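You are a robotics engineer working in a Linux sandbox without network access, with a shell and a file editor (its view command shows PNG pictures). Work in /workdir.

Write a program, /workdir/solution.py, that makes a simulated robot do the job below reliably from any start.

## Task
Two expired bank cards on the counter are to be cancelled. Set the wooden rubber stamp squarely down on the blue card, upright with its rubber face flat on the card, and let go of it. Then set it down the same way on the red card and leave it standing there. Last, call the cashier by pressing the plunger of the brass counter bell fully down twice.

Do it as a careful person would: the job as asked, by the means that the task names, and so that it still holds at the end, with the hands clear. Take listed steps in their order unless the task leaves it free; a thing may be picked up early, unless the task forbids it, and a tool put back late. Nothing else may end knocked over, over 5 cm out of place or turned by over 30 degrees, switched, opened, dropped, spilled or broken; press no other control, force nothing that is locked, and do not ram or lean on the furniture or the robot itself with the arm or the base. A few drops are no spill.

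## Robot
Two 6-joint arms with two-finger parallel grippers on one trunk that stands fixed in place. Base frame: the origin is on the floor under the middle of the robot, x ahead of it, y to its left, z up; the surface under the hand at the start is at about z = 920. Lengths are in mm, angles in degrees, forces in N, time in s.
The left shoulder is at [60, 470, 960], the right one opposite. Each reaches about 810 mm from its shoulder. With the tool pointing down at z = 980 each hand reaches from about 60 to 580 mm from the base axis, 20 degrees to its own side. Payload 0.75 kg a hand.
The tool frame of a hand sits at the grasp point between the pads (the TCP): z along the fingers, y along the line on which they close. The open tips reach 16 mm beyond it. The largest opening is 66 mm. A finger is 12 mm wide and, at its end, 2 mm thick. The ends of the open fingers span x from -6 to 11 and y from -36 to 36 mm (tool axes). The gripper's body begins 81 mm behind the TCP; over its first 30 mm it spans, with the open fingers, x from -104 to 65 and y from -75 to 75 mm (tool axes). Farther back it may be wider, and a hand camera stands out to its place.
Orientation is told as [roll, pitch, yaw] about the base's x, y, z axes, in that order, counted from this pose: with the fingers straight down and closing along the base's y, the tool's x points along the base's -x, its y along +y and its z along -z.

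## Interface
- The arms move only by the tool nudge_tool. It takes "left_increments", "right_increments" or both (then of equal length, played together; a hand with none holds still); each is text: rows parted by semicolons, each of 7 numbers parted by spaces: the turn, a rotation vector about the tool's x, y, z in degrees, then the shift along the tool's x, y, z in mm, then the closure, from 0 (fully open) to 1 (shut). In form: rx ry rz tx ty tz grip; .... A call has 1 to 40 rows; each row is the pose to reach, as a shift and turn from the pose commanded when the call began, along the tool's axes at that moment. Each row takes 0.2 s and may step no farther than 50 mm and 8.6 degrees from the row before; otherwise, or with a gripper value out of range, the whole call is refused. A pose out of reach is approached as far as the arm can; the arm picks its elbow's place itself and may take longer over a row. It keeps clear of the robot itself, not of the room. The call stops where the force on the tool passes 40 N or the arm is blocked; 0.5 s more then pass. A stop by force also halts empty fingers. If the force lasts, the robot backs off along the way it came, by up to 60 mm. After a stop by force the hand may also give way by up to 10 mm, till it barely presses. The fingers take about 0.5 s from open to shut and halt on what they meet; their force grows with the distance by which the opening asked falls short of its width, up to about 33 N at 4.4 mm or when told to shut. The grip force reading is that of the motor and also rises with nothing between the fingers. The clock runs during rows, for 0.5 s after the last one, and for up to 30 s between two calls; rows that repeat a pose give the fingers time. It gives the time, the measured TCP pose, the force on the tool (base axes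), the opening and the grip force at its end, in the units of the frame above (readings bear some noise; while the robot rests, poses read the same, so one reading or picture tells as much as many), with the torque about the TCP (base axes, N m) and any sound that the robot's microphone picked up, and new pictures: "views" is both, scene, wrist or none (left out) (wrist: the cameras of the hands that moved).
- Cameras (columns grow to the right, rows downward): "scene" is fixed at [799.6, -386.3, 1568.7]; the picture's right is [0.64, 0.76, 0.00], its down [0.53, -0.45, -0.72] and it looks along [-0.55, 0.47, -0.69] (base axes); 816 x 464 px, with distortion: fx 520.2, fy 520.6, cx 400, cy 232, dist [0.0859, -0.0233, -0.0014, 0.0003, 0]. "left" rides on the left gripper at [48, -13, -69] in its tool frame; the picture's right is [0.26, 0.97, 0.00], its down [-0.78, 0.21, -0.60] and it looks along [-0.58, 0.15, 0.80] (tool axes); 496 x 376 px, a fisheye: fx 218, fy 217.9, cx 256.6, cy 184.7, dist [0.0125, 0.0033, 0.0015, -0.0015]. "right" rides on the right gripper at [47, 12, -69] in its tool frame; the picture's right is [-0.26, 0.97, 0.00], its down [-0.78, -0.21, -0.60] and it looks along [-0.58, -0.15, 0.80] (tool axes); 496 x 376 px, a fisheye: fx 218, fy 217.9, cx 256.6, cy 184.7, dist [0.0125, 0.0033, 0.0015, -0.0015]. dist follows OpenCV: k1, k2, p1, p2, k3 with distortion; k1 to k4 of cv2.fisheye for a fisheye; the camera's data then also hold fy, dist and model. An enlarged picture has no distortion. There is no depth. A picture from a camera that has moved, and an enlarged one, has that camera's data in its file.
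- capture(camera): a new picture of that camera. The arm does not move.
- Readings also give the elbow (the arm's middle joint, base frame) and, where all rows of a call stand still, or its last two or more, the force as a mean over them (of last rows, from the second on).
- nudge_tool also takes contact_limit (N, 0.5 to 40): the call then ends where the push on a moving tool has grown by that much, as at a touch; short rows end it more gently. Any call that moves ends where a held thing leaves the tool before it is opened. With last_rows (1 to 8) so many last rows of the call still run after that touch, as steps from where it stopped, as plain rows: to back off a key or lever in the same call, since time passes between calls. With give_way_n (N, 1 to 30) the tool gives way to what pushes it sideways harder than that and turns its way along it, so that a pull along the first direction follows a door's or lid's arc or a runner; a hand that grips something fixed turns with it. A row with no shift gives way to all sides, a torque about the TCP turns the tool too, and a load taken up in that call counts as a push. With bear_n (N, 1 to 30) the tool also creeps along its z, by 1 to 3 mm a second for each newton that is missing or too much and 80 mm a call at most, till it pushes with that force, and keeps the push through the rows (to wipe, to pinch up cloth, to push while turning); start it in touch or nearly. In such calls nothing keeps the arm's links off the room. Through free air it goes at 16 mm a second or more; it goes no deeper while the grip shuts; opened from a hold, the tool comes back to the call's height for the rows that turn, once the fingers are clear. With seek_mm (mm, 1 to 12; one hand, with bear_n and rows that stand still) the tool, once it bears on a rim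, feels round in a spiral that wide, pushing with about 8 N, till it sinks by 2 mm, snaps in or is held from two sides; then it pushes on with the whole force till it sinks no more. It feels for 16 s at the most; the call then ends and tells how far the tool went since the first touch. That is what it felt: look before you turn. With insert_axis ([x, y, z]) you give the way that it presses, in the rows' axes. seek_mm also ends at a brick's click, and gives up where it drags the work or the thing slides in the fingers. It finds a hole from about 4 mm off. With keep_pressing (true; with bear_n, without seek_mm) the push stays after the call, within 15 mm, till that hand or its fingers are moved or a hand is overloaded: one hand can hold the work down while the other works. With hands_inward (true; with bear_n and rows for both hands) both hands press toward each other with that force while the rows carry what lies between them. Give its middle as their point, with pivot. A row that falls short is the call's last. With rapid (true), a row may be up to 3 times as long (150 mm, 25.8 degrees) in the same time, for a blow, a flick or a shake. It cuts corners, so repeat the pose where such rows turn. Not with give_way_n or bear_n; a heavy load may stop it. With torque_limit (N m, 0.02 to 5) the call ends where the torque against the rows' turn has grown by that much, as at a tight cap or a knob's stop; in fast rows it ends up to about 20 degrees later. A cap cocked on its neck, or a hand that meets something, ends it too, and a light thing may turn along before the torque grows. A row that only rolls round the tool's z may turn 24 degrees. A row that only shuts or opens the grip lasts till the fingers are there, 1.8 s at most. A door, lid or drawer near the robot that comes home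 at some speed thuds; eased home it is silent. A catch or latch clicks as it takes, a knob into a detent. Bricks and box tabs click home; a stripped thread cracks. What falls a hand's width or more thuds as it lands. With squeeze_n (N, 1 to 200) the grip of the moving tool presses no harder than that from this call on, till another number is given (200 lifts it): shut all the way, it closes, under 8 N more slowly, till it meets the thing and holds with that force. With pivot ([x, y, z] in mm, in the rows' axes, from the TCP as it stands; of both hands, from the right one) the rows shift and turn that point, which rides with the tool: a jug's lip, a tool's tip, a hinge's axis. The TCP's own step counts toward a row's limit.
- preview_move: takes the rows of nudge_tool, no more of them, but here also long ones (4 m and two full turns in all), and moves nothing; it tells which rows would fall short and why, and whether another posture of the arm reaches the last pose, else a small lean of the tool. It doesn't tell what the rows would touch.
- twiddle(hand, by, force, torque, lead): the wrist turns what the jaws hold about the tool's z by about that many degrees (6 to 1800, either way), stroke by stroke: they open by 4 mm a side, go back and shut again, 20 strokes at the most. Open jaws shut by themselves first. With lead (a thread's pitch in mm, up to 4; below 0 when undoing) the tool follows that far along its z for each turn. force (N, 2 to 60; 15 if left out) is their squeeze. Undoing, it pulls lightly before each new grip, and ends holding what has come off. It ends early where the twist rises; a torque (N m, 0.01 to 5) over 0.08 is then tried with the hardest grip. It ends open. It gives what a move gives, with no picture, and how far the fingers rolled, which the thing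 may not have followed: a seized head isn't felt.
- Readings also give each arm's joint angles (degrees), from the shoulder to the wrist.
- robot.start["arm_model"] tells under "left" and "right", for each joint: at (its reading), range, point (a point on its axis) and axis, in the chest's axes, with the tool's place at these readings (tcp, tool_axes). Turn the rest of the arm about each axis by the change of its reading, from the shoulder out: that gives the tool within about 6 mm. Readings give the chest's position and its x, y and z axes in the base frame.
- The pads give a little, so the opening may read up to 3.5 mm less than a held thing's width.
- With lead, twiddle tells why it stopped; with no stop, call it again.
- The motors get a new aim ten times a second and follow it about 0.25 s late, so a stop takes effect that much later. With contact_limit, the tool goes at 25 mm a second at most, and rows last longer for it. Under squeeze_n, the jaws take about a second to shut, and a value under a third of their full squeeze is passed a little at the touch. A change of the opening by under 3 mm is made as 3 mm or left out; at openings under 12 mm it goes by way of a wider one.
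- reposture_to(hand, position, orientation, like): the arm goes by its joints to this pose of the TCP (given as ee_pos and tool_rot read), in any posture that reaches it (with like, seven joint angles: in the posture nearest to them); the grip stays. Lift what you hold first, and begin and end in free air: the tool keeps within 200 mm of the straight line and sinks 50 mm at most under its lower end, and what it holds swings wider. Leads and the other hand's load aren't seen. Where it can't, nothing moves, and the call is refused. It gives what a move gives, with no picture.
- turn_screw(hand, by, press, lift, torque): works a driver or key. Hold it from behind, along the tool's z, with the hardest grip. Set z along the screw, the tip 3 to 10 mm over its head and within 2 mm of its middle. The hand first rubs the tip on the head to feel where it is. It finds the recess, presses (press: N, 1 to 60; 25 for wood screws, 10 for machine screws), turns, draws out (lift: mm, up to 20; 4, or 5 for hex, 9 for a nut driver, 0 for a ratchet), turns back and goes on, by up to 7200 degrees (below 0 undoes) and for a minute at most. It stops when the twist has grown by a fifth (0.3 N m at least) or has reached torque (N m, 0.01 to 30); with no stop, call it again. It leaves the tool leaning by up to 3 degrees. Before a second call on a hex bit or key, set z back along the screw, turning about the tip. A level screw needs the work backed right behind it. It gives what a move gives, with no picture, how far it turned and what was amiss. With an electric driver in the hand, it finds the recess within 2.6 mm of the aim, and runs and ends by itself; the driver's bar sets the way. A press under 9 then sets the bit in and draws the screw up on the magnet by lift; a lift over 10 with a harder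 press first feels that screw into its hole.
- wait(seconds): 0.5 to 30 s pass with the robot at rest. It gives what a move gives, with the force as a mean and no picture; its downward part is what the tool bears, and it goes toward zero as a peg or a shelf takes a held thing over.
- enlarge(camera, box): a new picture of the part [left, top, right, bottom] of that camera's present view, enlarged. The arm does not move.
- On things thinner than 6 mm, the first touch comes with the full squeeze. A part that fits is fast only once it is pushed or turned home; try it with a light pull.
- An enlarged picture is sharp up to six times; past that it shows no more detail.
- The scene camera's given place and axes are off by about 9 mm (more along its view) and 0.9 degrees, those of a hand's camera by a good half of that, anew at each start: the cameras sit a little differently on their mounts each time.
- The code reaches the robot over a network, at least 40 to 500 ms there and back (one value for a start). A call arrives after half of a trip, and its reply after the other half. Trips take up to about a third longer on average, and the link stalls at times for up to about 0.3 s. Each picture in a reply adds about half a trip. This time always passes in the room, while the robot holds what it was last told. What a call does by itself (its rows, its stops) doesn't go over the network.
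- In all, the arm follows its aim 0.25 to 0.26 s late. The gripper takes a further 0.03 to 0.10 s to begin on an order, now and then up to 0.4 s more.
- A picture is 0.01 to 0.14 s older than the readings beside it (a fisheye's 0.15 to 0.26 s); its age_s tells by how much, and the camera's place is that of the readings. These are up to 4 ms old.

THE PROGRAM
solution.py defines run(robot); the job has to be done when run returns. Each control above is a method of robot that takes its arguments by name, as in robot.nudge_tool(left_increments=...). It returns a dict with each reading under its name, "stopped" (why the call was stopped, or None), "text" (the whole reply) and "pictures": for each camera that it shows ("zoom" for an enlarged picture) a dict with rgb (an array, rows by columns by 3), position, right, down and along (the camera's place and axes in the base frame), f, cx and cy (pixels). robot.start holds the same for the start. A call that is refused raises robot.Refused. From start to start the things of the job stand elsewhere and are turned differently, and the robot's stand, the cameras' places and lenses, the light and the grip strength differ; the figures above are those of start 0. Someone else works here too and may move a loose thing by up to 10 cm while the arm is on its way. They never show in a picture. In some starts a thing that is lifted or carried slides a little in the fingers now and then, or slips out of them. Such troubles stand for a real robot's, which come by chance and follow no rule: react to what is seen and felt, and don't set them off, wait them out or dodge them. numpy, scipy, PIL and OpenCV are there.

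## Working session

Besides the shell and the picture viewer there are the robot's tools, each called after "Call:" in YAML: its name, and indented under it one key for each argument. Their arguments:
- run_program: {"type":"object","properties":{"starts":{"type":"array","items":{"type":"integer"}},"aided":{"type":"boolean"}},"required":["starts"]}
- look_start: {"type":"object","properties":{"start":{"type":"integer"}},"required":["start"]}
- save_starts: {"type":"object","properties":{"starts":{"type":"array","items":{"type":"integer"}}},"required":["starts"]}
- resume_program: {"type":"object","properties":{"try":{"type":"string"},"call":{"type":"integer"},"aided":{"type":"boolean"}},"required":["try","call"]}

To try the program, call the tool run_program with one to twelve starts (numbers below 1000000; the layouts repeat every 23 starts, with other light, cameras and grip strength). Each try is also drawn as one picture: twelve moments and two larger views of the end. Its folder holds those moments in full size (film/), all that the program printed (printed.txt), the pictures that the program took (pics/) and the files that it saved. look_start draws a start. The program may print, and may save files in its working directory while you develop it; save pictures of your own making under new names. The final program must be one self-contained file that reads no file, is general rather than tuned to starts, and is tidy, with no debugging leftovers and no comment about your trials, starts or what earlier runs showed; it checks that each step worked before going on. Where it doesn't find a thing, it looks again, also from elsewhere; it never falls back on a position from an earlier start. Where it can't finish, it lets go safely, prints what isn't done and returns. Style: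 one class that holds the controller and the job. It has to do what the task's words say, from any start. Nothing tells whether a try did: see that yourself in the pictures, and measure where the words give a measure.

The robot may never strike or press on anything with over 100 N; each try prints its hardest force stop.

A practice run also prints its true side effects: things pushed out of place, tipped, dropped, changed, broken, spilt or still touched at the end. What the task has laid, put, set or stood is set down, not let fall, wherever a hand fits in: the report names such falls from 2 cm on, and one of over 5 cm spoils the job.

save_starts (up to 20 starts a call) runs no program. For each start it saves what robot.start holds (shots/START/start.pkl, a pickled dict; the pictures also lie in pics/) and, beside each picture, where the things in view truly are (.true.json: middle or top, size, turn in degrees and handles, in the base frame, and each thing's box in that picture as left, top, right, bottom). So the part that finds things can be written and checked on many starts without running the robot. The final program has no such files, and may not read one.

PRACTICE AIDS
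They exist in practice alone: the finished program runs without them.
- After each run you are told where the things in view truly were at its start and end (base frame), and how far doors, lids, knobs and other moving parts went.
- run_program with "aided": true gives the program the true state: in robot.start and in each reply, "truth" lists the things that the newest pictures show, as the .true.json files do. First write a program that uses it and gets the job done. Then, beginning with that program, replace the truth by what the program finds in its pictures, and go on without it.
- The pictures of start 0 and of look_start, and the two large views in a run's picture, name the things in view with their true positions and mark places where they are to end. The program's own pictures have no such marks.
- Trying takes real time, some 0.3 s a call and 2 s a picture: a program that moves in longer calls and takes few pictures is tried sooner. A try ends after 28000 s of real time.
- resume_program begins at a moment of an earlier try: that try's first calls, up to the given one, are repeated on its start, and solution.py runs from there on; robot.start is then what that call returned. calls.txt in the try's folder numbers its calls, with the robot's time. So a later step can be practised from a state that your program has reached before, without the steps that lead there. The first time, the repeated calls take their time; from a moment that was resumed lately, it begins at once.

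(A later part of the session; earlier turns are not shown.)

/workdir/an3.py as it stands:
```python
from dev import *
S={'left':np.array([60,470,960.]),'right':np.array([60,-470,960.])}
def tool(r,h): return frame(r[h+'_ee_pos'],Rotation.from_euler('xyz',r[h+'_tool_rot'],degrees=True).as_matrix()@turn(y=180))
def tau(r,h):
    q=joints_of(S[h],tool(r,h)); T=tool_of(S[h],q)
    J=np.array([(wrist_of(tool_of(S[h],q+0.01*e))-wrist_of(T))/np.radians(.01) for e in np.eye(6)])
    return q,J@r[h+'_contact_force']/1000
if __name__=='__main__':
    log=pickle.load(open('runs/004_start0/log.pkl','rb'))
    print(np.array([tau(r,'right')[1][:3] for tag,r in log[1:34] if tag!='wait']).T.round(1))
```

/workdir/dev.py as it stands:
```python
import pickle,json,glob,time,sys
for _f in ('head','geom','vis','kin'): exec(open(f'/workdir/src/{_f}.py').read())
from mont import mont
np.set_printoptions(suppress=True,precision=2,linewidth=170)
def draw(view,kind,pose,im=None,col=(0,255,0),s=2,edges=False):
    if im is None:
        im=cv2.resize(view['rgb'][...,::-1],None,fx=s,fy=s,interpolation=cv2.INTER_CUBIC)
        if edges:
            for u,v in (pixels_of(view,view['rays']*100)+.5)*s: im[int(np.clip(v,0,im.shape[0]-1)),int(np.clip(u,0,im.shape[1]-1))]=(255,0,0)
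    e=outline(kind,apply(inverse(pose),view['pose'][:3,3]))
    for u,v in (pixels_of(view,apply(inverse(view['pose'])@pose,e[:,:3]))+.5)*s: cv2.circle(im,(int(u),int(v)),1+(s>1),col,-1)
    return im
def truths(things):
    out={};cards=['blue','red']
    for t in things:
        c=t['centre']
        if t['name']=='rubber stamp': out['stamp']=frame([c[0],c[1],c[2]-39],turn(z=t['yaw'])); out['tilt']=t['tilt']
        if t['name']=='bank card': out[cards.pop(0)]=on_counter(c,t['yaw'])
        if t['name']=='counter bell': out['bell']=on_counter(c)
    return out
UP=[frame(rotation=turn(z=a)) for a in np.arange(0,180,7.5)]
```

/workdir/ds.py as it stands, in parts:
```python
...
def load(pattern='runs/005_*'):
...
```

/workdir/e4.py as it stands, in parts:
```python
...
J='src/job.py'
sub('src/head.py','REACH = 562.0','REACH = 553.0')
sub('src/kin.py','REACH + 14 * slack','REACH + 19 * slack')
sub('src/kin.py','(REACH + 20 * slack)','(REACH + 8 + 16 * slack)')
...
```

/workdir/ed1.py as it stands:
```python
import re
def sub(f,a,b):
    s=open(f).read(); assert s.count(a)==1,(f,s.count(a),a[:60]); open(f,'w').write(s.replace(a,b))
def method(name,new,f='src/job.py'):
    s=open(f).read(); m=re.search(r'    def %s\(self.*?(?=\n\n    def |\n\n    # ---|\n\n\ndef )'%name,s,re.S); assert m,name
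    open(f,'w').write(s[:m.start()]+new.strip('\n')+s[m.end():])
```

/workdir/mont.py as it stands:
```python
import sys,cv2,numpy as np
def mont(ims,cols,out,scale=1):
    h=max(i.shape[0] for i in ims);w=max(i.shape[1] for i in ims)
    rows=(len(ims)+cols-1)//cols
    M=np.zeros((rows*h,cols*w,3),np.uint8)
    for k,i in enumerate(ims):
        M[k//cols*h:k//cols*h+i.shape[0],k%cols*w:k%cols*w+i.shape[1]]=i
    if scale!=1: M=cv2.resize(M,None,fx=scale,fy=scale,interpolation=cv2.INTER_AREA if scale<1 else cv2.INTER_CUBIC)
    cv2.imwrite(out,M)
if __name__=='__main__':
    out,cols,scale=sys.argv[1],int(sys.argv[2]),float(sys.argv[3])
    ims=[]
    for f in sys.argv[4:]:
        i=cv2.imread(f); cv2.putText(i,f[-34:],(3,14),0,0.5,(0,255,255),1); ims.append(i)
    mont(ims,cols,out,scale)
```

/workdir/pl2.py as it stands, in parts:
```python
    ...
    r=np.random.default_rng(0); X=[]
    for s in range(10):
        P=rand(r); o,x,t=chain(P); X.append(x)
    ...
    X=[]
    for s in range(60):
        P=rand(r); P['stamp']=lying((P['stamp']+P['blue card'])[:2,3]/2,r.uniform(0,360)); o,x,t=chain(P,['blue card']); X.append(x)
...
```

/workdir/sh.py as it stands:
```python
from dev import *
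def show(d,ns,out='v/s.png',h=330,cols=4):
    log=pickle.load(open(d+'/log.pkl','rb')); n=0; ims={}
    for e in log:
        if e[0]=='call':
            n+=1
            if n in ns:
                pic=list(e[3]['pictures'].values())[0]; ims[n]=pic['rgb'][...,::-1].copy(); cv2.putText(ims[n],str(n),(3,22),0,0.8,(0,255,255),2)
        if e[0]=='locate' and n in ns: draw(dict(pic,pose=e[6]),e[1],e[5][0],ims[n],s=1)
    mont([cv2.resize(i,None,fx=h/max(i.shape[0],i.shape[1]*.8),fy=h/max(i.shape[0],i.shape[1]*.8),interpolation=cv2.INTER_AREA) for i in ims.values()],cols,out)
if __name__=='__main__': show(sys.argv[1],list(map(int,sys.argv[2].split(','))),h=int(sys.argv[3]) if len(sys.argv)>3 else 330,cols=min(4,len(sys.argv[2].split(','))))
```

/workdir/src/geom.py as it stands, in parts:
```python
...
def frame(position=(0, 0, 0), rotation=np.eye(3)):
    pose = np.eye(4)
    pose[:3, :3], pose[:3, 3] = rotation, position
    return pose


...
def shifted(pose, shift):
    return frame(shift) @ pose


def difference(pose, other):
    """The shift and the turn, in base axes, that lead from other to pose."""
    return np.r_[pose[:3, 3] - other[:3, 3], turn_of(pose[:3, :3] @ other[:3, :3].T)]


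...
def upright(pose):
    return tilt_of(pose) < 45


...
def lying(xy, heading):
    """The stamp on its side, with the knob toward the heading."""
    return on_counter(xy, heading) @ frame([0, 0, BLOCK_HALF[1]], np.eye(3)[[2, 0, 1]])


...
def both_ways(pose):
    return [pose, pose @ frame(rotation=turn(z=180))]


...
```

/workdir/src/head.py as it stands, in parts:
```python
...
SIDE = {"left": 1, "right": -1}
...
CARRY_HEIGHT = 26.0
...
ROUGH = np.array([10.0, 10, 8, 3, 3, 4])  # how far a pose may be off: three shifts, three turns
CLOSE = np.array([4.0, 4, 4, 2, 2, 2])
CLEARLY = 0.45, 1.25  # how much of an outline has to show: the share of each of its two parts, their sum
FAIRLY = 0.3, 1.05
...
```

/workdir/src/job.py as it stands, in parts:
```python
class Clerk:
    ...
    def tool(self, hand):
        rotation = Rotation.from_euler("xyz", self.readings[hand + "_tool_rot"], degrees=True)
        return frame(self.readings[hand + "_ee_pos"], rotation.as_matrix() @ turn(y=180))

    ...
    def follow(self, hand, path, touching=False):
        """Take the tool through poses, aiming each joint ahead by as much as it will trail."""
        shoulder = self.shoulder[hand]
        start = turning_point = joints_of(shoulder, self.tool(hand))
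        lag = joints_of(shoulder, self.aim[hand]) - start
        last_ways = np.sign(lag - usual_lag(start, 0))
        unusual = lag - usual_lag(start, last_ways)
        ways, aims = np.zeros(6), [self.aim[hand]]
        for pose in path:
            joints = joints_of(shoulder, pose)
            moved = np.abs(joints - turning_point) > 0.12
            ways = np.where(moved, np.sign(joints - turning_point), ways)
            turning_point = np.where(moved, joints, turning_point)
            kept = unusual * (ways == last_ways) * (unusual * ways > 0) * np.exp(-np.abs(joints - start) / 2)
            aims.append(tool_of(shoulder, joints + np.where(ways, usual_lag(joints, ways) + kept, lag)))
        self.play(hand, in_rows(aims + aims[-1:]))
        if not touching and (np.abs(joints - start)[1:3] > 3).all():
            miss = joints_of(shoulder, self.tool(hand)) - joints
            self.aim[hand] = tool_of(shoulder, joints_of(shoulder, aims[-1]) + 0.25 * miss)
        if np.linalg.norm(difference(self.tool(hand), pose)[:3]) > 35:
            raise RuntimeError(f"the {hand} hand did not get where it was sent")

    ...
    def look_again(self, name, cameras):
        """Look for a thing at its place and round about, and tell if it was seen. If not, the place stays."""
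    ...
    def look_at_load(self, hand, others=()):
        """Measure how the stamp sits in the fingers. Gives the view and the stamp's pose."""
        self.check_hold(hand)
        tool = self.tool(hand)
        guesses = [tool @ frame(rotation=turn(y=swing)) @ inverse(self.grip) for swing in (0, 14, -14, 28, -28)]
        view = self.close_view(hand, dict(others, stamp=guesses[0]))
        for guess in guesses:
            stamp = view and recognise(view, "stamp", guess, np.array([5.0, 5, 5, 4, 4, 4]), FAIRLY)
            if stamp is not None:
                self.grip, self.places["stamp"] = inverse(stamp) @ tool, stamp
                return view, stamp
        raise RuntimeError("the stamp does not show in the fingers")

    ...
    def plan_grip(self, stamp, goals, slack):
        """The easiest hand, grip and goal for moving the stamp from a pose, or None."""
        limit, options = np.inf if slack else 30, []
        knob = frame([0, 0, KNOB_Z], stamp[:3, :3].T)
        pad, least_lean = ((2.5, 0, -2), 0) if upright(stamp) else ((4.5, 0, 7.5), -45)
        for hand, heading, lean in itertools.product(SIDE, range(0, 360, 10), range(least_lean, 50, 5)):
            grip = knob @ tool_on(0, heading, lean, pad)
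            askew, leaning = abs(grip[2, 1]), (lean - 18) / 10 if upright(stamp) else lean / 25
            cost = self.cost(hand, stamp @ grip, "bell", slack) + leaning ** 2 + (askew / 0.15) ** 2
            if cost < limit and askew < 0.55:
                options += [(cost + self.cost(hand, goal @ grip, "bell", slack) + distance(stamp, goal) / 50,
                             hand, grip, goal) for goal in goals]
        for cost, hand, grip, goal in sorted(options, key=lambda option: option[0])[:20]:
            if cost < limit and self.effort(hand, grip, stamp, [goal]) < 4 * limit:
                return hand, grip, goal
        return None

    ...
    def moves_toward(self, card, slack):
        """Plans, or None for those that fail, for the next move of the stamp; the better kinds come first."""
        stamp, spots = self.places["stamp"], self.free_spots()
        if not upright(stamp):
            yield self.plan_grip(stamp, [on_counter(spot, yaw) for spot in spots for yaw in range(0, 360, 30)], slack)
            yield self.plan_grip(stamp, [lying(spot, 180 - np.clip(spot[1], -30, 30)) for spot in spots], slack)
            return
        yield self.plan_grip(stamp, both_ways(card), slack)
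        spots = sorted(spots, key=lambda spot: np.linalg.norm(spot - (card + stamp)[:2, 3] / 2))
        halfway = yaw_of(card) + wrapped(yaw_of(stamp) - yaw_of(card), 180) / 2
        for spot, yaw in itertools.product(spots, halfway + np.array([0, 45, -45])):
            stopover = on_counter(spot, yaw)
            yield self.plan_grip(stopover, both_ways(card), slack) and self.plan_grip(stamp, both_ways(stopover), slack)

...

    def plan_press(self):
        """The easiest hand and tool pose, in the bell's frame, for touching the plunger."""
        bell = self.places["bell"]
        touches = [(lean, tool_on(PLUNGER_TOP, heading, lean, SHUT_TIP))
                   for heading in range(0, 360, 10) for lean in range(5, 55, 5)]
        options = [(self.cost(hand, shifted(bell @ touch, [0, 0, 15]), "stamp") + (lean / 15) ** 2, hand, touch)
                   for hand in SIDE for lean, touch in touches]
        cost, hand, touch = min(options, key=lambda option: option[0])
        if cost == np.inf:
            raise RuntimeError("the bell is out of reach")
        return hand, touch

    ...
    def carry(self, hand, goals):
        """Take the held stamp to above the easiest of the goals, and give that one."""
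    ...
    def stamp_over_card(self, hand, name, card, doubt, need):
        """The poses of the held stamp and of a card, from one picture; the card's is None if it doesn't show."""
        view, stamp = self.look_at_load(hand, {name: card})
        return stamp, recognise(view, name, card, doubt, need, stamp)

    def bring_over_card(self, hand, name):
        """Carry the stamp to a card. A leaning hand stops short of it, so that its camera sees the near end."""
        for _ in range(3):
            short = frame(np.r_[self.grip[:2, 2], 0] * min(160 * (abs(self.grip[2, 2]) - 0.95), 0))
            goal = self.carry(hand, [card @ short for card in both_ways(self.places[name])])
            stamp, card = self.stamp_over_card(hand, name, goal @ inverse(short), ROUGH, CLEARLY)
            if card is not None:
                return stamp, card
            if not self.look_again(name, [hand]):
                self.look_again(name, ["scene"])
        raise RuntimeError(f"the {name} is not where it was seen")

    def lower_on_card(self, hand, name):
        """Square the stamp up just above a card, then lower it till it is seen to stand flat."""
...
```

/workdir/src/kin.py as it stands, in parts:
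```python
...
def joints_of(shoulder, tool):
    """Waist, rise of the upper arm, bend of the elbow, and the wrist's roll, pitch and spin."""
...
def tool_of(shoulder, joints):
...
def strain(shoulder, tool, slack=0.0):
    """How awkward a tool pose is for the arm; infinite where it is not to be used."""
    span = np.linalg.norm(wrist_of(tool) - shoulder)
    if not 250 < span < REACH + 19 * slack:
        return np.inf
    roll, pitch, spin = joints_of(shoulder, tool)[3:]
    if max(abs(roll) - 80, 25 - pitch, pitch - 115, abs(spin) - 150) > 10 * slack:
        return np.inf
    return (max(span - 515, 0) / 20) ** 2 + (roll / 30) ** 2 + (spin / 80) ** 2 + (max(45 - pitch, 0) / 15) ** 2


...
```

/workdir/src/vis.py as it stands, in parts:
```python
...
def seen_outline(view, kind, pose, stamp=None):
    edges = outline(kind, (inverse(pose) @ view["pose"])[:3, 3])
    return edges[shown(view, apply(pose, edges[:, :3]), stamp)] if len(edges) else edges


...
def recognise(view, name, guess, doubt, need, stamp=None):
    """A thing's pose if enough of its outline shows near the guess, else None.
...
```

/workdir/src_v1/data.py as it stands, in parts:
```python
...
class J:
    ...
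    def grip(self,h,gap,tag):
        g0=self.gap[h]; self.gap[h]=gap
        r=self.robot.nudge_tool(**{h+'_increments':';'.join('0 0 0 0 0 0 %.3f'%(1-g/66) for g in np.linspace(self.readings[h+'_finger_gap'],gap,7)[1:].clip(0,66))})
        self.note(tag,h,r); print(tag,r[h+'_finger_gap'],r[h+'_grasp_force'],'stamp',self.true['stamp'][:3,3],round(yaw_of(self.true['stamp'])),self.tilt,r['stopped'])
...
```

```bash
cd /workdir && python3 tr.py runs/009_start84 83 88 | cut -c1-150; cat > sl.py <<'E'
from dev import *
for d in sorted(sum((glob.glob(f'runs/{a}_*') for a in sys.argv[1:]),[])):
    n=0;o=[]
    for e in pickle.load(open(d+'/log.pkl','rb')):
        if e[0]=='call': n+=1; last=e; first=None
        if e[0]=='locate' and e[1]=='stamp' and 'look_at_load' in last[4]:
            first=e[2] if first is None else first
            x=difference(e[5][0],first)
            if e[5][1].sum()>1.05 and (np.linalg.norm(x[3:])>6 or np.linalg.norm(x[:3])>5): o.append(f"{n}{'P' if 'pick_up' in last[4] else ''}:{np.linalg.norm(x[:3]):.0f}mm/{np.linalg.norm(x[3:]):.0f}°")
    if o: print(d[5:],*o)
E
python3 sl.py 006 007 008 009; cat > e8.py <<'E'
from ed1 import *
J='src/job.py'
sub(J,'''        for guess in guesses:
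            stamp = view and recognise(view, "stamp", guess, np.array([5.0, 5, 5, 4, 4, 4]), FAIRLY)''','''        for need, guess in itertools.product((CLEARLY, FAIRLY), guesses):
            stamp = view and recognise(view, "stamp", guess, IN_HAND, need)''')
sub('src/head.py','CLEARLY =','IN_HAND = np.array([5.0, 5, 5, 4, 4, 4])\nCLEARLY =')
sub(J,'''            yield self.plan_grip(stamp, [lying(spot, 180 - np.clip(spot[1], -30, 30)) for spot in spots], slack)''','''            yield self.plan_grip(stamp, [lying((x + 30, y), 180 - np.clip(y, -30, 30)) for x, y in spots], slack)''')
E
python3 e8.py; bash build.sh dev
```

```text
83 126s r move<line_up [355 -273 1015] g66 Fz8 S 351 -252 959 t0   e(6 -8 -8) |84rz st(0.89 0.89; -1 4 2)
85 128s r move<line_up [351 -270 1018] g66 Fz-10 S 351 -252 959 t0   e(4 -9 -6) |86rz st(0.91 0.96; 0 0 0)
87 130s r move<line_up [360 -259 970] g66 Fz8 S 351 -252 959 t0   e(4 -7 -7) |88rz st(0.91 0.72; -3 3 1)
008_start52 40:7mm/5°
009_start78 26:19mm/16°
009_start84 66:9mm/8°
```

Call:
run_program:
  starts: [84,91,69,70,76,77,78,80,87,89]
  aided: true

```text
start 84: the program ran to its end; ended at 124 s after 91 calls; force stops 0; side effects: none; picture: runs/010_start84/film.png
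truly, at the start (base frame, mm): rubber stamp middle [318.0, 5.0, 959.0], turned 110.0 degrees; bank card middle [349.0, -130.0, 920.0], turned 176.0 degrees; bank card middle [430.0, -266.0, 920.0], turned 105.0 degrees; bell plunger middle [420.0, 70.0, 978.0], slid to -0.0 (shut 0.0, open 7.0); fifty banknote middle [400.0, 220.0, 921.0], its own corners [[433.0, 155.0, 920.0], [433.0, 285.0, 920.0], [367.0, 285.0, 920.0], [367.0, 155.0, 921.0]], 100% lying open; counter bell middle [420.0, 70.0, 944.0], turned 90.0 degrees; delivery note middle [630.0, 270.0, 920.0], its own corners [[707.0, 223.0, 920.0], [700.0, 328.0, 920.0], [553.0, 317.0, 920.0], [560.0, 212.0, 920.0]], 100% lying open
truly, at the end (base frame, mm): rubber stamp middle [433.0, -266.0, 960.0], turned 106.0 degrees; bank card middle [348.0, -131.0, 920.0], turned 176.0 degrees; bank card middle [430.0, -266.0, 920.0], turned 105.0 degrees; bell plunger middle [422.0, 68.0, 978.0], slid to -0.0 (shut 0.0, open 7.0); fifty banknote middle [400.0, 220.0, 921.0], its own corners [[433.0, 155.0, 920.0], [433.0, 285.0, 920.0], [367.0, 285.0, 920.0], [367.0, 155.0, 921.0]], 100% lying open; counter bell middle [422.0, 68.0, 944.0], turned 90.0 degrees
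truly, parts that move: bell plunger slides from 0 (shut) to 7 (open) mm: -0 at the start, -0 to 7 on the way, -0 at the end; till 7 key slides from 0 (shut) to 4 (open) mm: -0 at the start, -0 to -0 on the way, -0 at the end; till cash key slides from 0 (shut) to 4 (open) mm: -0 at the start, -0 to -0 on the way, -0 at the end

start 91: the program ran to its end; ended at 149 s after 89 calls; force stops 0; side effects: none; picture: runs/010_start91/film.png
truly, at the start (base frame, mm): rubber stamp middle [413.0, -83.0, 959.0], turned 77.0 degrees; bank card middle [337.0, -96.0, 920.0], turned 136.0 degrees; bank card middle [361.0, -196.0, 920.0], turned 164.0 degrees; bell plunger middle [431.0, 70.0, 978.0], slid to -0.0 (shut 0.0, open 7.0); counter bell middle [431.0, 70.0, 944.0], turned 90.0 degrees; fifty banknote middle [400.0, 220.0, 921.0], its own corners [[433.0, 155.0, 920.0], [433.0, 285.0, 920.0], [367.0, 285.0, 920.0], [367.0, 155.0, 921.0]], 100% lying open
truly, at the end (base frame, mm): rubber stamp middle [363.0, -195.0, 960.0], turned 164.0 degrees; bank card middle [337.0, -96.0, 920.0], turned 136.0 degrees; bank card middle [361.0, -196.0, 920.0], turned 164.0 degrees; bell plunger middle [433.0, 68.0, 978.0], slid to -0.0 (shut 0.0, open 7.0); fifty banknote middle [400.0, 220.0, 921.0], its own corners [[433.0, 155.0, 920.0], [433.0, 285.0, 920.0], [367.0, 285.0, 920.0], [367.0, 155.0, 921.0]], 100% lying open; counter bell middle [433.0, 68.0, 944.0], turned 90.0 degrees
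truly, parts that move: bell plunger slides from 0 (shut) to 7 (open) mm: -0 at the start, -0 to 7 on the way, -0 at the end; till cash key slides from 0 (shut) to 4 (open) mm: -0 at the start, -0 to -0 on the way, -0 at the end

start 69: the program ran to its end; ended at 158 s after 125 calls; force stops 0; side effects: none; picture: runs/010_start69/film.png
truly, at the start (base frame, mm): rubber stamp middle [338.0, 65.0, 959.0], turned 9.0 degrees; bank card middle [416.0, -94.0, 920.0], turned 125.0 degrees; bank card middle [429.0, -223.0, 920.0], turned 10.0 degrees; bell plunger middle [448.0, 120.0, 978.0], slid to -0.0 (shut 0.0, open 7.0); counter bell middle [448.0, 120.0, 944.0], turned 90.0 degrees; fifty banknote middle [400.0, 270.0, 921.0], its own corners [[433.0, 205.0, 920.0], [433.0, 335.0, 920.0], [367.0, 335.0, 920.0], [367.0, 205.0, 921.0]], 100% lying open
truly, at the end (base frame, mm): rubber stamp middle [428.0, -222.0, 960.0], turned 10.0 degrees; bank card middle [416.0, -94.0, 920.0], turned 125.0 degrees; bank card middle [429.0, -223.0, 920.0], turned 10.0 degrees; bell plunger middle [451.0, 117.0, 978.0], slid to -0.0 (shut 0.0, open 7.0); fifty banknote middle [400.0, 270.0, 921.0], its own corners [[433.0, 205.0, 920.0], [433.0, 335.0, 920.0], [367.0, 335.0, 920.0], [367.0, 205.0, 921.0]], 100% lying open; counter bell middle [451.0, 117.0, 944.0], turned 90.0 degrees
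truly, parts that move: bell plunger slides from 0 (shut) to 7 (open) mm: -0 at the start, -0 to 7 on the way, -0 at the end; till clear key slides from 0 (shut) to 4 (open) mm: -0 at the start, -0 to -0 on the way, -0 at the end; till 9 key slides from 0 (shut) to 4 (open) mm: -0 at the start, -0 to -0 on the way, -0 at the end; till void key slides from 0 (shut) to 4 (open) mm: -0 at the start, -0 to -0 on the way, -0 at the end; till 8 key slides from 0 (shut) to 4 (open) mm: -0 at the start, -0 to -0 on the way, -0 at the end; till 7 key slides from 0 (shut) to 4 (open) mm: -0 at the start, -0 to -0 on the way, -0 at the end; cash drawer slides from 0 (shut) to 170 (open) mm: 1 at the start, 1 to 1 on the way, 1 at the end; till item key slides from 0 (shut) to 4 (open) mm: -0 at the start, -0 to -0 on the way, -0 at the end

start 70: the program ran to its end; ended at 167 s after 88 calls; force stops 0; side effects: none; picture: runs/010_start70/film.png
truly, at the start (base frame, mm): rubber stamp middle [334.0, 31.0, 959.0], turned -95.0 degrees; bank card middle [475.0, 39.0, 920.0], turned -59.0 degrees; bank card middle [370.0, -104.0, 920.0], turned 35.0 degrees; bell plunger middle [426.0, 170.0, 978.0], slid to -0.0 (shut 0.0, open 7.0); counter bell middle [426.0, 170.0, 944.0], turned 90.0 degrees; fifty banknote middle [400.0, 320.0, 921.0], its own corners [[433.0, 255.0, 920.0], [433.0, 385.0, 920.0], [367.0, 385.0, 920.0], [367.0, 255.0, 921.0]], 100% lying open; delivery note middle [630.0, 370.0, 920.0], its own corners [[707.0, 323.0, 920.0], [700.0, 428.0, 920.0], [553.0, 417.0, 920.0], [560.0, 312.0, 920.0]], 100% lying open
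truly, at the end (base frame, mm): rubber stamp middle [367.0, -108.0, 960.0], turned 32.0 degrees; bank card middle [475.0, 39.0, 920.0], turned -59.0 degrees; bank card middle [370.0, -104.0, 920.0], turned 35.0 degrees; bell plunger middle [427.0, 169.0, 978.0], slid to -0.0 (shut 0.0, open 7.0); fifty banknote middle [400.0, 320.0, 921.0], its own corners [[433.0, 255.0, 920.0], [433.0, 385.0, 920.0], [367.0, 385.0, 920.0], [367.0, 255.0, 921.0]], 100% lying open; counter bell middle [427.0, 169.0, 944.0], turned 90.0 degrees
truly, parts that move: bell plunger slides from 0 (shut) to 7 (open) mm: -0 at the start, -0 to 7 on the way, -0 at the end; till cash key slides from 0 (shut) to 4 (open) mm: -0 at the start, -0 to -0 on the way, -0 at the end

start 76: the program ran to its end; ended at 147 s after 85 calls; force stops 0; side effects: none; picture: runs/010_start76/film.png
truly, at the start (base frame, mm): rubber stamp middle [315.0, 100.0, 959.0], turned 90.0 degrees; bank card middle [474.0, -80.0, 920.0], turned -53.0 degrees; bank card middle [427.0, -187.0, 920.0], turned 25.0 degrees; bell plunger middle [415.0, 170.0, 978.0], slid to -0.0 (shut 0.0, open 7.0); counter bell middle [415.0, 170.0, 944.0], turned 90.0 degrees; fifty banknote middle [400.0, 320.0, 921.0], its own corners [[433.0, 255.0, 920.0], [433.0, 385.0, 920.0], [367.0, 385.0, 920.0], [367.0, 255.0, 921.0]], 100% lying open
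truly, at the end (base frame, mm): rubber stamp middle [428.0, -188.0, 960.0], turned -156.0 degrees; bank card middle [474.0, -80.0, 920.0], turned -53.0 degrees; bank card middle [427.0, -187.0, 920.0], turned 25.0 degrees; bell plunger middle [415.0, 170.0, 978.0], slid to -0.0 (shut 0.0, open 7.0); fifty banknote middle [400.0, 320.0, 921.0], its own corners [[433.0, 255.0, 920.0], [433.0, 385.0, 920.0], [367.0, 385.0, 920.0], [367.0, 255.0, 921.0]], 100% lying open; counter bell middle [415.0, 170.0, 944.0], turned 90.0 degrees
truly, parts that move: bell plunger slides from 0 (shut) to 7 (open) mm: -0 at the start, -0 to 7 on the way, -0 at the end; cash drawer slides from 0 (shut) to 170 (open) mm: 1 at the start, 1 to 1 on the way, 1 at the end; till cash key slides from 0 (shut) to 4 (open) mm: -0 at the start, -0 to -0 on the way, -0 at the end

start 77: the program ran to its end; ended at 132 s after 90 calls; force stops 0; side effects: none; picture: runs/010_start77/film.png
truly, at the start (base frame, mm): rubber stamp middle [370.0, 150.0, 959.0], turned 90.0 degrees; bank card middle [470.0, 16.0, 920.0], turned -48.0 degrees; bank card middle [385.0, -163.0, 920.0], turned -178.0 degrees; bell plunger middle [470.0, 220.0, 978.0], slid to -0.0 (shut 0.0, open 7.0); counter bell middle [470.0, 220.0, 944.0], turned 90.0 degrees; fifty banknote middle [450.0, 370.0, 921.0], its own corners [[483.0, 305.0, 920.0], [483.0, 435.0, 920.0], [417.0, 435.0, 920.0], [417.0, 305.0, 921.0]], 100% lying open
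truly, at the end (base frame, mm): rubber stamp middle [386.0, -164.0, 960.0], turned -178.0 degrees; bank card middle [470.0, 16.0, 920.0], turned -48.0 degrees; bank card middle [385.0, -163.0, 920.0], turned -178.0 degrees; bell plunger middle [471.0, 219.0, 978.0], slid to -0.0 (shut 0.0, open 7.0); fifty banknote middle [450.0, 370.0, 921.0], its own corners [[483.0, 305.0, 920.0], [483.0, 435.0, 920.0], [417.0, 435.0, 920.0], [417.0, 305.0, 921.0]], 100% lying open; counter bell middle [471.0, 219.0, 944.0], turned 90.0 degrees
truly, parts that move: bell plunger slides from 0 (shut) to 7 (open) mm: -0 at the start, -0 to 7 on the way, -0 at the end; cash drawer slides from 0 (shut) to 170 (open) mm: 1 at the start, 1 to 1 on the way, 1 at the end; till cash key slides from 0 (shut) to 4 (open) mm: -0 at the start, -0 to -0 on the way, -0 at the end

start 78: the program ran to its end; ended at 269 s after 208 calls; force stops 0; side effects: none; picture: runs/010_start78/film.png
truly, at the start (base frame, mm): rubber stamp middle [388.0, 146.0, 959.0], turned -165.0 degrees; bank card middle [453.0, -63.0, 920.0], turned 35.0 degrees; bank card middle [326.0, -141.0, 920.0], turned -77.0 degrees; bell plunger middle [507.0, 170.0, 978.0], slid to -0.0 (shut 0.0, open 7.0); fifty banknote middle [400.0, 320.0, 921.0], its own corners [[433.0, 255.0, 920.0], [433.0, 385.0, 920.0], [367.0, 385.0, 920.0], [367.0, 255.0, 921.0]], 100% lying open; counter bell middle [507.0, 170.0, 944.0], turned 90.0 degrees
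truly, at the end (base frame, mm): rubber stamp middle [327.0, -140.0, 960.0], turned -77.0 degrees; bank card middle [453.0, -64.0, 920.0], turned 35.0 degrees; bank card middle [326.0, -141.0, 920.0], turned -76.0 degrees; bell plunger middle [509.0, 169.0, 978.0], slid to -0.0 (shut 0.0, open 7.0); fifty banknote middle [400.0, 320.0, 921.0], its own corners [[433.0, 255.0, 920.0], [433.0, 385.0, 920.0], [367.0, 385.0, 920.0], [367.0, 255.0, 921.0]], 100% lying open; counter bell middle [509.0, 169.0, 944.0], turned 90.0 degrees
truly, parts that move: bell plunger slides from 0 (shut) to 7 (open) mm: -0 at the start, -0 to 7 on the way, -0 at the end; till void key slides from 0 (shut) to 4 (open) mm: -0 at the start, -0 to -0 on the way, -0 at the end; till clear key slides from 0 (shut) to 4 (open) mm: -0 at the start, -0 to -0 on the way, -0 at the end; till 9 key slides from 0 (shut) to 4 (open) mm: -0 at the start, -0 to -0 on the way, -0 at the end; till cash key slides from 0 (shut) to 4 (open) mm: -0 at the start, -0 to -0 on the way, -0 at the end; till no sale key slides from 0 (shut) to 4 (open) mm: -0 at the start, -0 to -0 on the way, -0 at the end; till 8 key slides from 0 (shut) to 4 (open) mm: -0 at the start, -0 to -0 on the way, -0 at the end; till item key slides from 0 (shut) to 4 (open) mm: -0 at the start, -0 to -0 on the way, -0 at the end
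Setback: the blue card is not where it was seen
Setback: there is no way to carry the stamp with this grip

start 80: the program ran to its end; ended at 165 s after 138 calls; force stops 0; side effects: none; picture: runs/010_start80/film.png
truly, at the start (base frame, mm): rubber stamp middle [440.0, 59.0, 959.0], turned -88.0 degrees; bank card middle [462.0, -116.0, 920.0], turned -35.0 degrees; bank card middle [499.0, -314.0, 920.0], turned 155.0 degrees; bell plunger middle [529.0, 70.0, 978.0], slid to -0.0 (shut 0.0, open 7.0); counter bell middle [529.0, 70.0, 944.0], turned 90.0 degrees; fifty banknote middle [500.0, 220.0, 921.0], its own corners [[533.0, 155.0, 920.0], [533.0, 285.0, 920.0], [467.0, 285.0, 920.0], [467.0, 155.0, 921.0]], 100% lying open
truly, at the end (base frame, mm): rubber stamp middle [501.0, -314.0, 960.0], turned -25.0 degrees; bank card middle [462.0, -116.0, 920.0], turned -35.0 degrees; bank card middle [499.0, -314.0, 920.0], turned 155.0 degrees; bell plunger middle [533.0, 67.0, 978.0], slid to -0.0 (shut 0.0, open 7.0); fifty banknote middle [500.0, 220.0, 921.0], its own corners [[533.0, 155.0, 920.0], [533.0, 285.0, 920.0], [467.0, 285.0, 920.0], [467.0, 155.0, 921.0]], 100% lying open; counter bell middle [533.0, 67.0, 944.0], turned 90.0 degrees
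truly, parts that move: bell plunger slides from 0 (shut) to 7 (open) mm: -0 at the start, -0 to 7 on the way, -0 at the end; cash drawer slides from 0 (shut) to 170 (open) mm: 1 at the start, 1 to 1 on the way, 1 at the end; till void key slides from 0 (shut) to 4 (open) mm: -0 at the start, -0 to -0 on the way, -0 at the end; till clear key slides from 0 (shut) to 4 (open) mm: -0 at the start, -0 to -0 on the way, -0 at the end; till 9 key slides from 0 (shut) to 4 (open) mm: -0 at the start, -0 to -0 on the way, -0 at the end; till cash key slides from 0 (shut) to 4 (open) mm: -0 at the start, -0 to -0 on the way, -0 at the end; till no sale key slides from 0 (shut) to 4 (open) mm: -0 at the start, -0 to -0 on the way, -0 at the end; till item key slides from 0 (shut) to 4 (open) mm: -0 at the start, -0 to -0 on the way, -0 at the end

start 87: the program ran to its end; ended at 173 s after 95 calls; force stops 0; side effects: none; picture: runs/010_start87/film.png
truly, at the start (base frame, mm): rubber stamp middle [326.0, 2.0, 959.0], turned 41.0 degrees; bank card middle [502.0, -18.0, 920.0], turned 91.0 degrees; bank card middle [461.0, -229.0, 920.0], turned 135.0 degrees; bell plunger middle [429.0, 120.0, 978.0], slid to -0.0 (shut 0.0, open 7.0); counter bell middle [429.0, 120.0, 944.0], turned 90.0 degrees; fifty banknote middle [400.0, 270.0, 921.0], its own corners [[433.0, 205.0, 920.0], [433.0, 335.0, 920.0], [367.0, 335.0, 920.0], [367.0, 205.0, 921.0]], 100% lying open
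truly, at the end (base frame, mm): rubber stamp middle [462.0, -227.0, 960.0], turned 134.0 degrees; bank card middle [502.0, -18.0, 920.0], turned 90.0 degrees; bank card middle [461.0, -229.0, 920.0], turned 134.0 degrees; bell plunger middle [431.0, 118.0, 978.0], slid to -0.0 (shut 0.0, open 7.0); fifty banknote middle [400.0, 270.0, 921.0], its own corners [[433.0, 205.0, 920.0], [433.0, 335.0, 920.0], [367.0, 335.0, 920.0], [367.0, 205.0, 921.0]], 100% lying open; counter bell middle [431.0, 118.0, 944.0], turned 90.0 degrees
truly, parts that move: bell plunger slides from 0 (shut) to 7 (open) mm: -0 at the start, -0 to 7 on the way, -0 at the end; cash drawer slides from 0 (shut) to 170 (open) mm: 1 at the start, 1 to 1 on the way, 1 at the end; till void key slides from 0 (shut) to 4 (open) mm: -0 at the start, -0 to -0 on the way, -0 at the end; till cash key slides from 0 (shut) to 4 (open) mm: -0 at the start, -0 to -0 on the way, -0 at the end; till clear key slides from 0 (shut) to 4 (open) mm: -0 at the start, -0 to -0 on the way, -0 at the end; till no sale key slides from 0 (shut) to 4 (open) mm: -0 at the start, -0 to -0 on the way, -0 at the end; till 7 key slides from 0 (shut) to 4 (open) mm: -0 at the start, -0 to -0 on the way, -0 at the end

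start 89: the program ran to its end; ended at 156 s after 97 calls; force stops 0; side effects: none; picture: runs/010_start89/film.png
truly, at the start (base frame, mm): rubber stamp middle [376.0, 25.0, 959.0], turned -174.0 degrees; bank card middle [533.0, -138.0, 920.0], turned 66.0 degrees; bank card middle [444.0, -112.0, 920.0], turned 122.0 degrees; bell plunger middle [471.0, 120.0, 978.0], slid to -0.0 (shut 0.0, open 7.0); counter bell middle [471.0, 120.0, 944.0], turned 90.0 degrees; fifty banknote middle [450.0, 270.0, 921.0], its own corners [[483.0, 205.0, 920.0], [483.0, 335.0, 920.0], [417.0, 335.0, 920.0], [417.0, 205.0, 921.0]], 100% lying open
truly, at the end (base frame, mm): rubber stamp middle [445.0, -110.0, 960.0], turned 121.0 degrees; bank card middle [533.0, -138.0, 920.0], turned 66.0 degrees; bank card middle [444.0, -112.0, 920.0], turned 122.0 degrees; bell plunger middle [473.0, 117.0, 978.0], slid to -0.0 (shut 0.0, open 7.0); fifty banknote middle [450.0, 270.0, 921.0], its own corners [[483.0, 205.0, 920.0], [483.0, 335.0, 920.0], [417.0, 335.0, 920.0], [417.0, 205.0, 921.0]], 100% lying open; counter bell middle [473.0, 117.0, 944.0], turned 90.0 degrees
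truly, parts that move: bell plunger slides from 0 (shut) to 7 (open) mm: -0 at the start, -0 to 7 on the way, -0 at the end
```

```bash
cd /workdir && python3 sm.py 010 | cut -c1-230; python3 sl.py 010
```

```text
69 157s 125 rB1/-1° rR1/0°  h27 h24 tilt 3 bell 7c,7,0,6c,7,7,0 look 2 weak 27  
70 165s 88 lB2/0° rR5/3°  h23 h30 tilt 5 bell 7c,7,0,7c,7,0 look 0 weak 1  
76 146s 85 rB2/2° rR1/1°  h23 h27 tilt 2 bell 7c,7,0,7c,7,0 look 0 weak 0  
77 131s 90 lB2/0° rR1/0°  h21 h31 tilt 5 bell 7c,7,0,7c,7,0 look 0 weak 0  
78 268s 208 lB221/19° lB221/17° lB3/-1° rR1/1°  h26 h27 h28 h27 h27 h25 h27 h27 h28 h31 tilt 3 bell 7c,7,0,7c,7,0 look 0 weak 21  ['the blue card is not where it was seen', 'there is no way to carry the stamp with this grip']
80 165s 138 rB2/0° rR2/0°  h29 h25 h30 h26 tilt 3 bell 5c,7,7,0,6c,7,7,0 look 2 weak 19  
84 123s 91 rB4/2° rR3/-1°  h31 h23 tilt 5 bell 7c,7,0,7c,7,0 look 0 weak 0  
87 172s 95 lB2/-1° rR2/0°  h26 h29 tilt 2 bell 7c,7,0,6c,7,0 look 0 weak 6  
89 155s 97 rB0/-1° rR2/1°  h24 h25 tilt 3 bell 7c,7,0,7c,7,0 look 0 weak 6  
91 147s 89 rB3/0° rR2/0°  h22 h26 tilt 3 bell 6c,7,0,7c,7,0 look 0 weak 0  
```

```bash
cd /workdir && python3 tr.py runs/009_start84 20 95 | grep -o '^[0-9]* [0-9]*s . [a-z_<]* \[[^]]*\]\|e([^;)]*)' | tr '\n' ' ' | sed 's/ [0-9]*s / /g; s/<[a-z_]*//g' | cut -c1-1500; echo; python3 tr.py runs/010_start78 20 38 | cut -c1-190
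```

```text
20 r move [306 17 991] e(-2 -1 -1) 22 r set_fingers [305 16 990] 23 r move [304 16 1015] e(-1 -0 -1) 26 r carry [355 -198 967] e(1 1 -0) 28 r move [357 -198 946] e(2 -0 1) 29 r push_down [356 -199 942] 30 r push_down [356 -199 941] 31 r push_down [356 -199 941] 32 r push_down [356 -199 941] 33 r set_fingers [348 -195 937] 34 r move [356 -169 971] e(2 -1 -1) 35 r move [326 -174 1036] e(12 4 -24) 36 r move [322 -171 1044] e(7 5 -16) 37 r move [322 -170 1047] e(6 6 -13) 38 r travel [232 -327 1084] e(12 3 -26) 46 r travel [349 -158 1037] e(10 4 -18) 52 r move [367 -178 972] e(6 3 -14) 54 r move [364 -197 937] e(5 3 -2) 56 r move [361 -198 937] e(5 1 -3) 58 r move [358 -196 940] e(2 2 0) 60 r set_fingers [358 -196 940] 61 r move [360 -193 956] e(2 3 -10) 64 r carry [359 -248 1010] 65 r carry [357 -247 1010] e(5 2 -11) 67 r move [354 -238 998] e(3 1 2) 68 r push_down [355 -238 998] 69 r push_down [354 -238 997] 70 r push_down [355 -238 997] 71 r set_fingers [353 -237 981] 72 r move [336 -199 986] e(4 0 -8) 73 r move [292 -120 1013] e(13 -15 -14) 76 r travel [357 -280 1062] 77 r travel [356 -280 1062] e(8 -12 -10) 83 r move [355 -273 1015] e(6 -8 -8) 85 r move [351 -270 1018] e(4 -9 -6) 87 r move [360 -259 970] e(4 -7 -7) 89 r move [355 -253 974] e(3 -4 -3) 91 r move [354 -251 973] e(2 -2 -4) 93 r move [353 -251 974] e(1 -2 -3) 95 r set_fingers [353 -251 975] 


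20 29s l set_fingers<pick_up [390 142 981] g27 Fz-0 S 390 146 959 t0  
21 31s l move<pick_up [390 143 1007] g27 Fz-9 S 390 146 985 t0   e(0 1 0) |22lz st(0.84 0.67; 2 -1 -1) |23sz be(0.80 0.88; 0 0 -4)
24 37s l carry<bring_over_card [437 -43 1006] g27 Fz-4 S 433 -42 985 t1   e(1 1 -0) |25lz st(0.82 0.54; -2 -1 -2) ca(0.45 1.00; 5 2 -3) |26lz ca(0.45 1.00; 5 2 -3) |27lW |28lz ca(0.40 1.00; 
35 42s l carry<bring_over_card [433 -41 1007] g27 Fz2 S 430 -40 986 t2   e(-1 -0 -1) |36lz st(0.76 0.56; -0 1 0) ca(0.30 1.00; 5 1 -3) |37lz ca(0.30 1.00; 5 1 -2) |38lW
```

```bash
cd /workdir && cat > x7.py <<'E'
from dev import *
C=[None]+[e for e in pickle.load(open('runs/009_start84/log.pkl','rb')) if e[0]=='call']
for n in (34,35,73): print(n,C[n][3]['text'][:330].split('time_s')[0],C[n][3]['right_joint angles'])
print([k for k in C[35][3] if k not in C[34][3]])
import collections
M=[]
for d in glob.glob('runs/010_*')+glob.glob('runs/008_*'):
    for e in pickle.load(open(d+'/log.pkl','rb')):
        if e[0]=='follow' and not e[7]: M.append(np.linalg.norm(difference(e[5],e[4])[:3]))
print(np.percentile(M,[50,90,97,99,100]))
E
python3 x7.py; python3 sh.py runs/010_start78 25,27,36 330
```

```text
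34  [53.2, 38.2, 0.0, 58.0, -18.7, 118.3, -30.5]
35  [55.4, 31.4, 0.0, 57.0, -18.1, 125.5, -30.5]
73  [75.2, 41.2, 0.0, 63.4, -56.2, 125.6, 121.0]
['right hand out of reach, approached as far as the arm can']
[  1.67   3.15   4.25   5.02 177.92]
```

View /workdir/v/s.png

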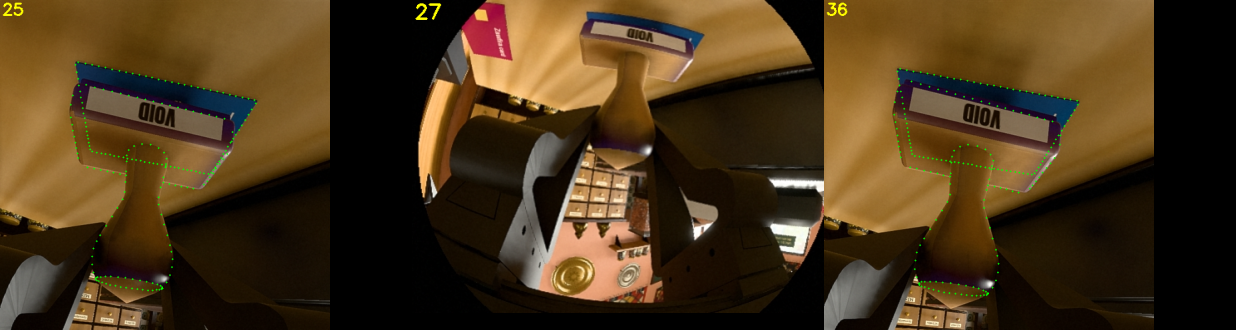

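```bash
cd /workdir && cat > e9.py <<'E'
from ed1 import *
J='src/job.py'
sub('src/kin.py','pitch - 115','pitch - 108')
sub(J,'''        if not touching and (np.abs(joints - start)[1:3] > 3).all():
            miss = joints_of(shoulder, self.tool(hand)) - joints
            self.aim[hand] = tool_of(shoulder, joints_of(shoulder, aims[-1]) + 0.25 * miss)
        if np.linalg.norm(difference(self.tool(hand), pose)[:3]) > 35:
''','''        off = np.linalg.norm(difference(self.tool(hand), pose))
        if not touching:
            # The rows are relative, so what is left of a miss tells where the robot's aim really is.
            trust = 1.0 if off > 7 else 0.25 * (np.abs(joints - start)[1:3] > 3).all()
            miss = joints_of(shoulder, self.tool(hand)) - joints
            self.aim[hand] = tool_of(shoulder, joints_of(shoulder, aims[-1]) + trust * miss)
        if off > 35:
''')
sub(J,'''        pad, least_lean = ((2.5, 0, -2), 0) if upright(stamp) else ((4.5, 0, 7.5), -45)
        for hand, heading, lean in itertools.product(SIDE, range(0, 360, 10), range(least_lean, 50, 5)):
''','''        pad = (2.5, 0, -2) if upright(stamp) else (4.5, 0, 7.5)
        leans = range(0, 50 if slack else 45, 5) if upright(stamp) else range(-45, 50, 5)
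        for hand, heading, lean in itertools.product(SIDE, range(0, 360, 10), leans):
''')
sub(J,'''    def plan_press(self):''','''    def standoffs(self, hand):
        """Small shifts from a card that leave the hand's camera a good view of it, past the held stamp."""
        def drawback(shift):
            stamp = shifted(shift, [0, 0, CARRY_HEIGHT])
            view = dict(self.robot.start["pictures"][hand], pose=stamp @ self.grip @ self.mount[hand])
            parts = seen_outline(view, "card", np.eye(4), stamp)[:, 6]
            return np.linalg.norm(shift[:3, 3]) / 8 - min((parts == 0).sum(), (parts == 1).sum(), 22)
        shifts = [frame([x, y, 0]) for x, y in itertools.product(range(-45, 46, 15), repeat=2)
                  if self.grip[:2, 2] @ (x, y) < 3]
        return sorted(shifts, key=drawback)[:4]

    def plan_press(self):''')
method('bring_over_card','''
    def bring_over_card(self, hand, name):
        for _ in range(3):
            cards, shifts = both_ways(self.places[name]), self.standoffs(hand)
            goal = self.carry(hand, [card @ shift for card in cards for shift in shifts])
            card = min(cards, key=lambda card: np.linalg.norm(difference(card, goal)))
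            stamp, card = self.stamp_over_card(hand, name, card, ROUGH, CLEARLY)
            if card is not None:
                return stamp, card
            if not self.look_again(name, [hand]):
                self.look_again(name, ["scene"])
        raise RuntimeError(f"the {name} is not where it was seen")
''')
E
python3 e9.py; bash build.sh dev; sed -i 's/range(60)/range(0)/; s/range(10)/range(60)/' pl2.py; python3 pl2.py | cut -c1-170
```

```text
1 0s l lean30 rot36 span541 c0+2 r5 | *l lean40 rot-43 span540 c3+2 r7 | r lean25 rot-43 span529 c1+1 r3
9 0s *l lean30 rot10 span524 c0+0 r1 | r lean35 rot10 span552 c3+0 r7 | r lean25 rot68 span529 c1+1 r4
11 0s *l lean35 rot26 span553 c0+4 r10 | r lean30 rot26 span543 c2+1 r5 | r lean20 rot10 span516 c0+0 r1
(array([0, 1]), array([41, 19]))
(array([], dtype=float64), array([], dtype=int64))
```

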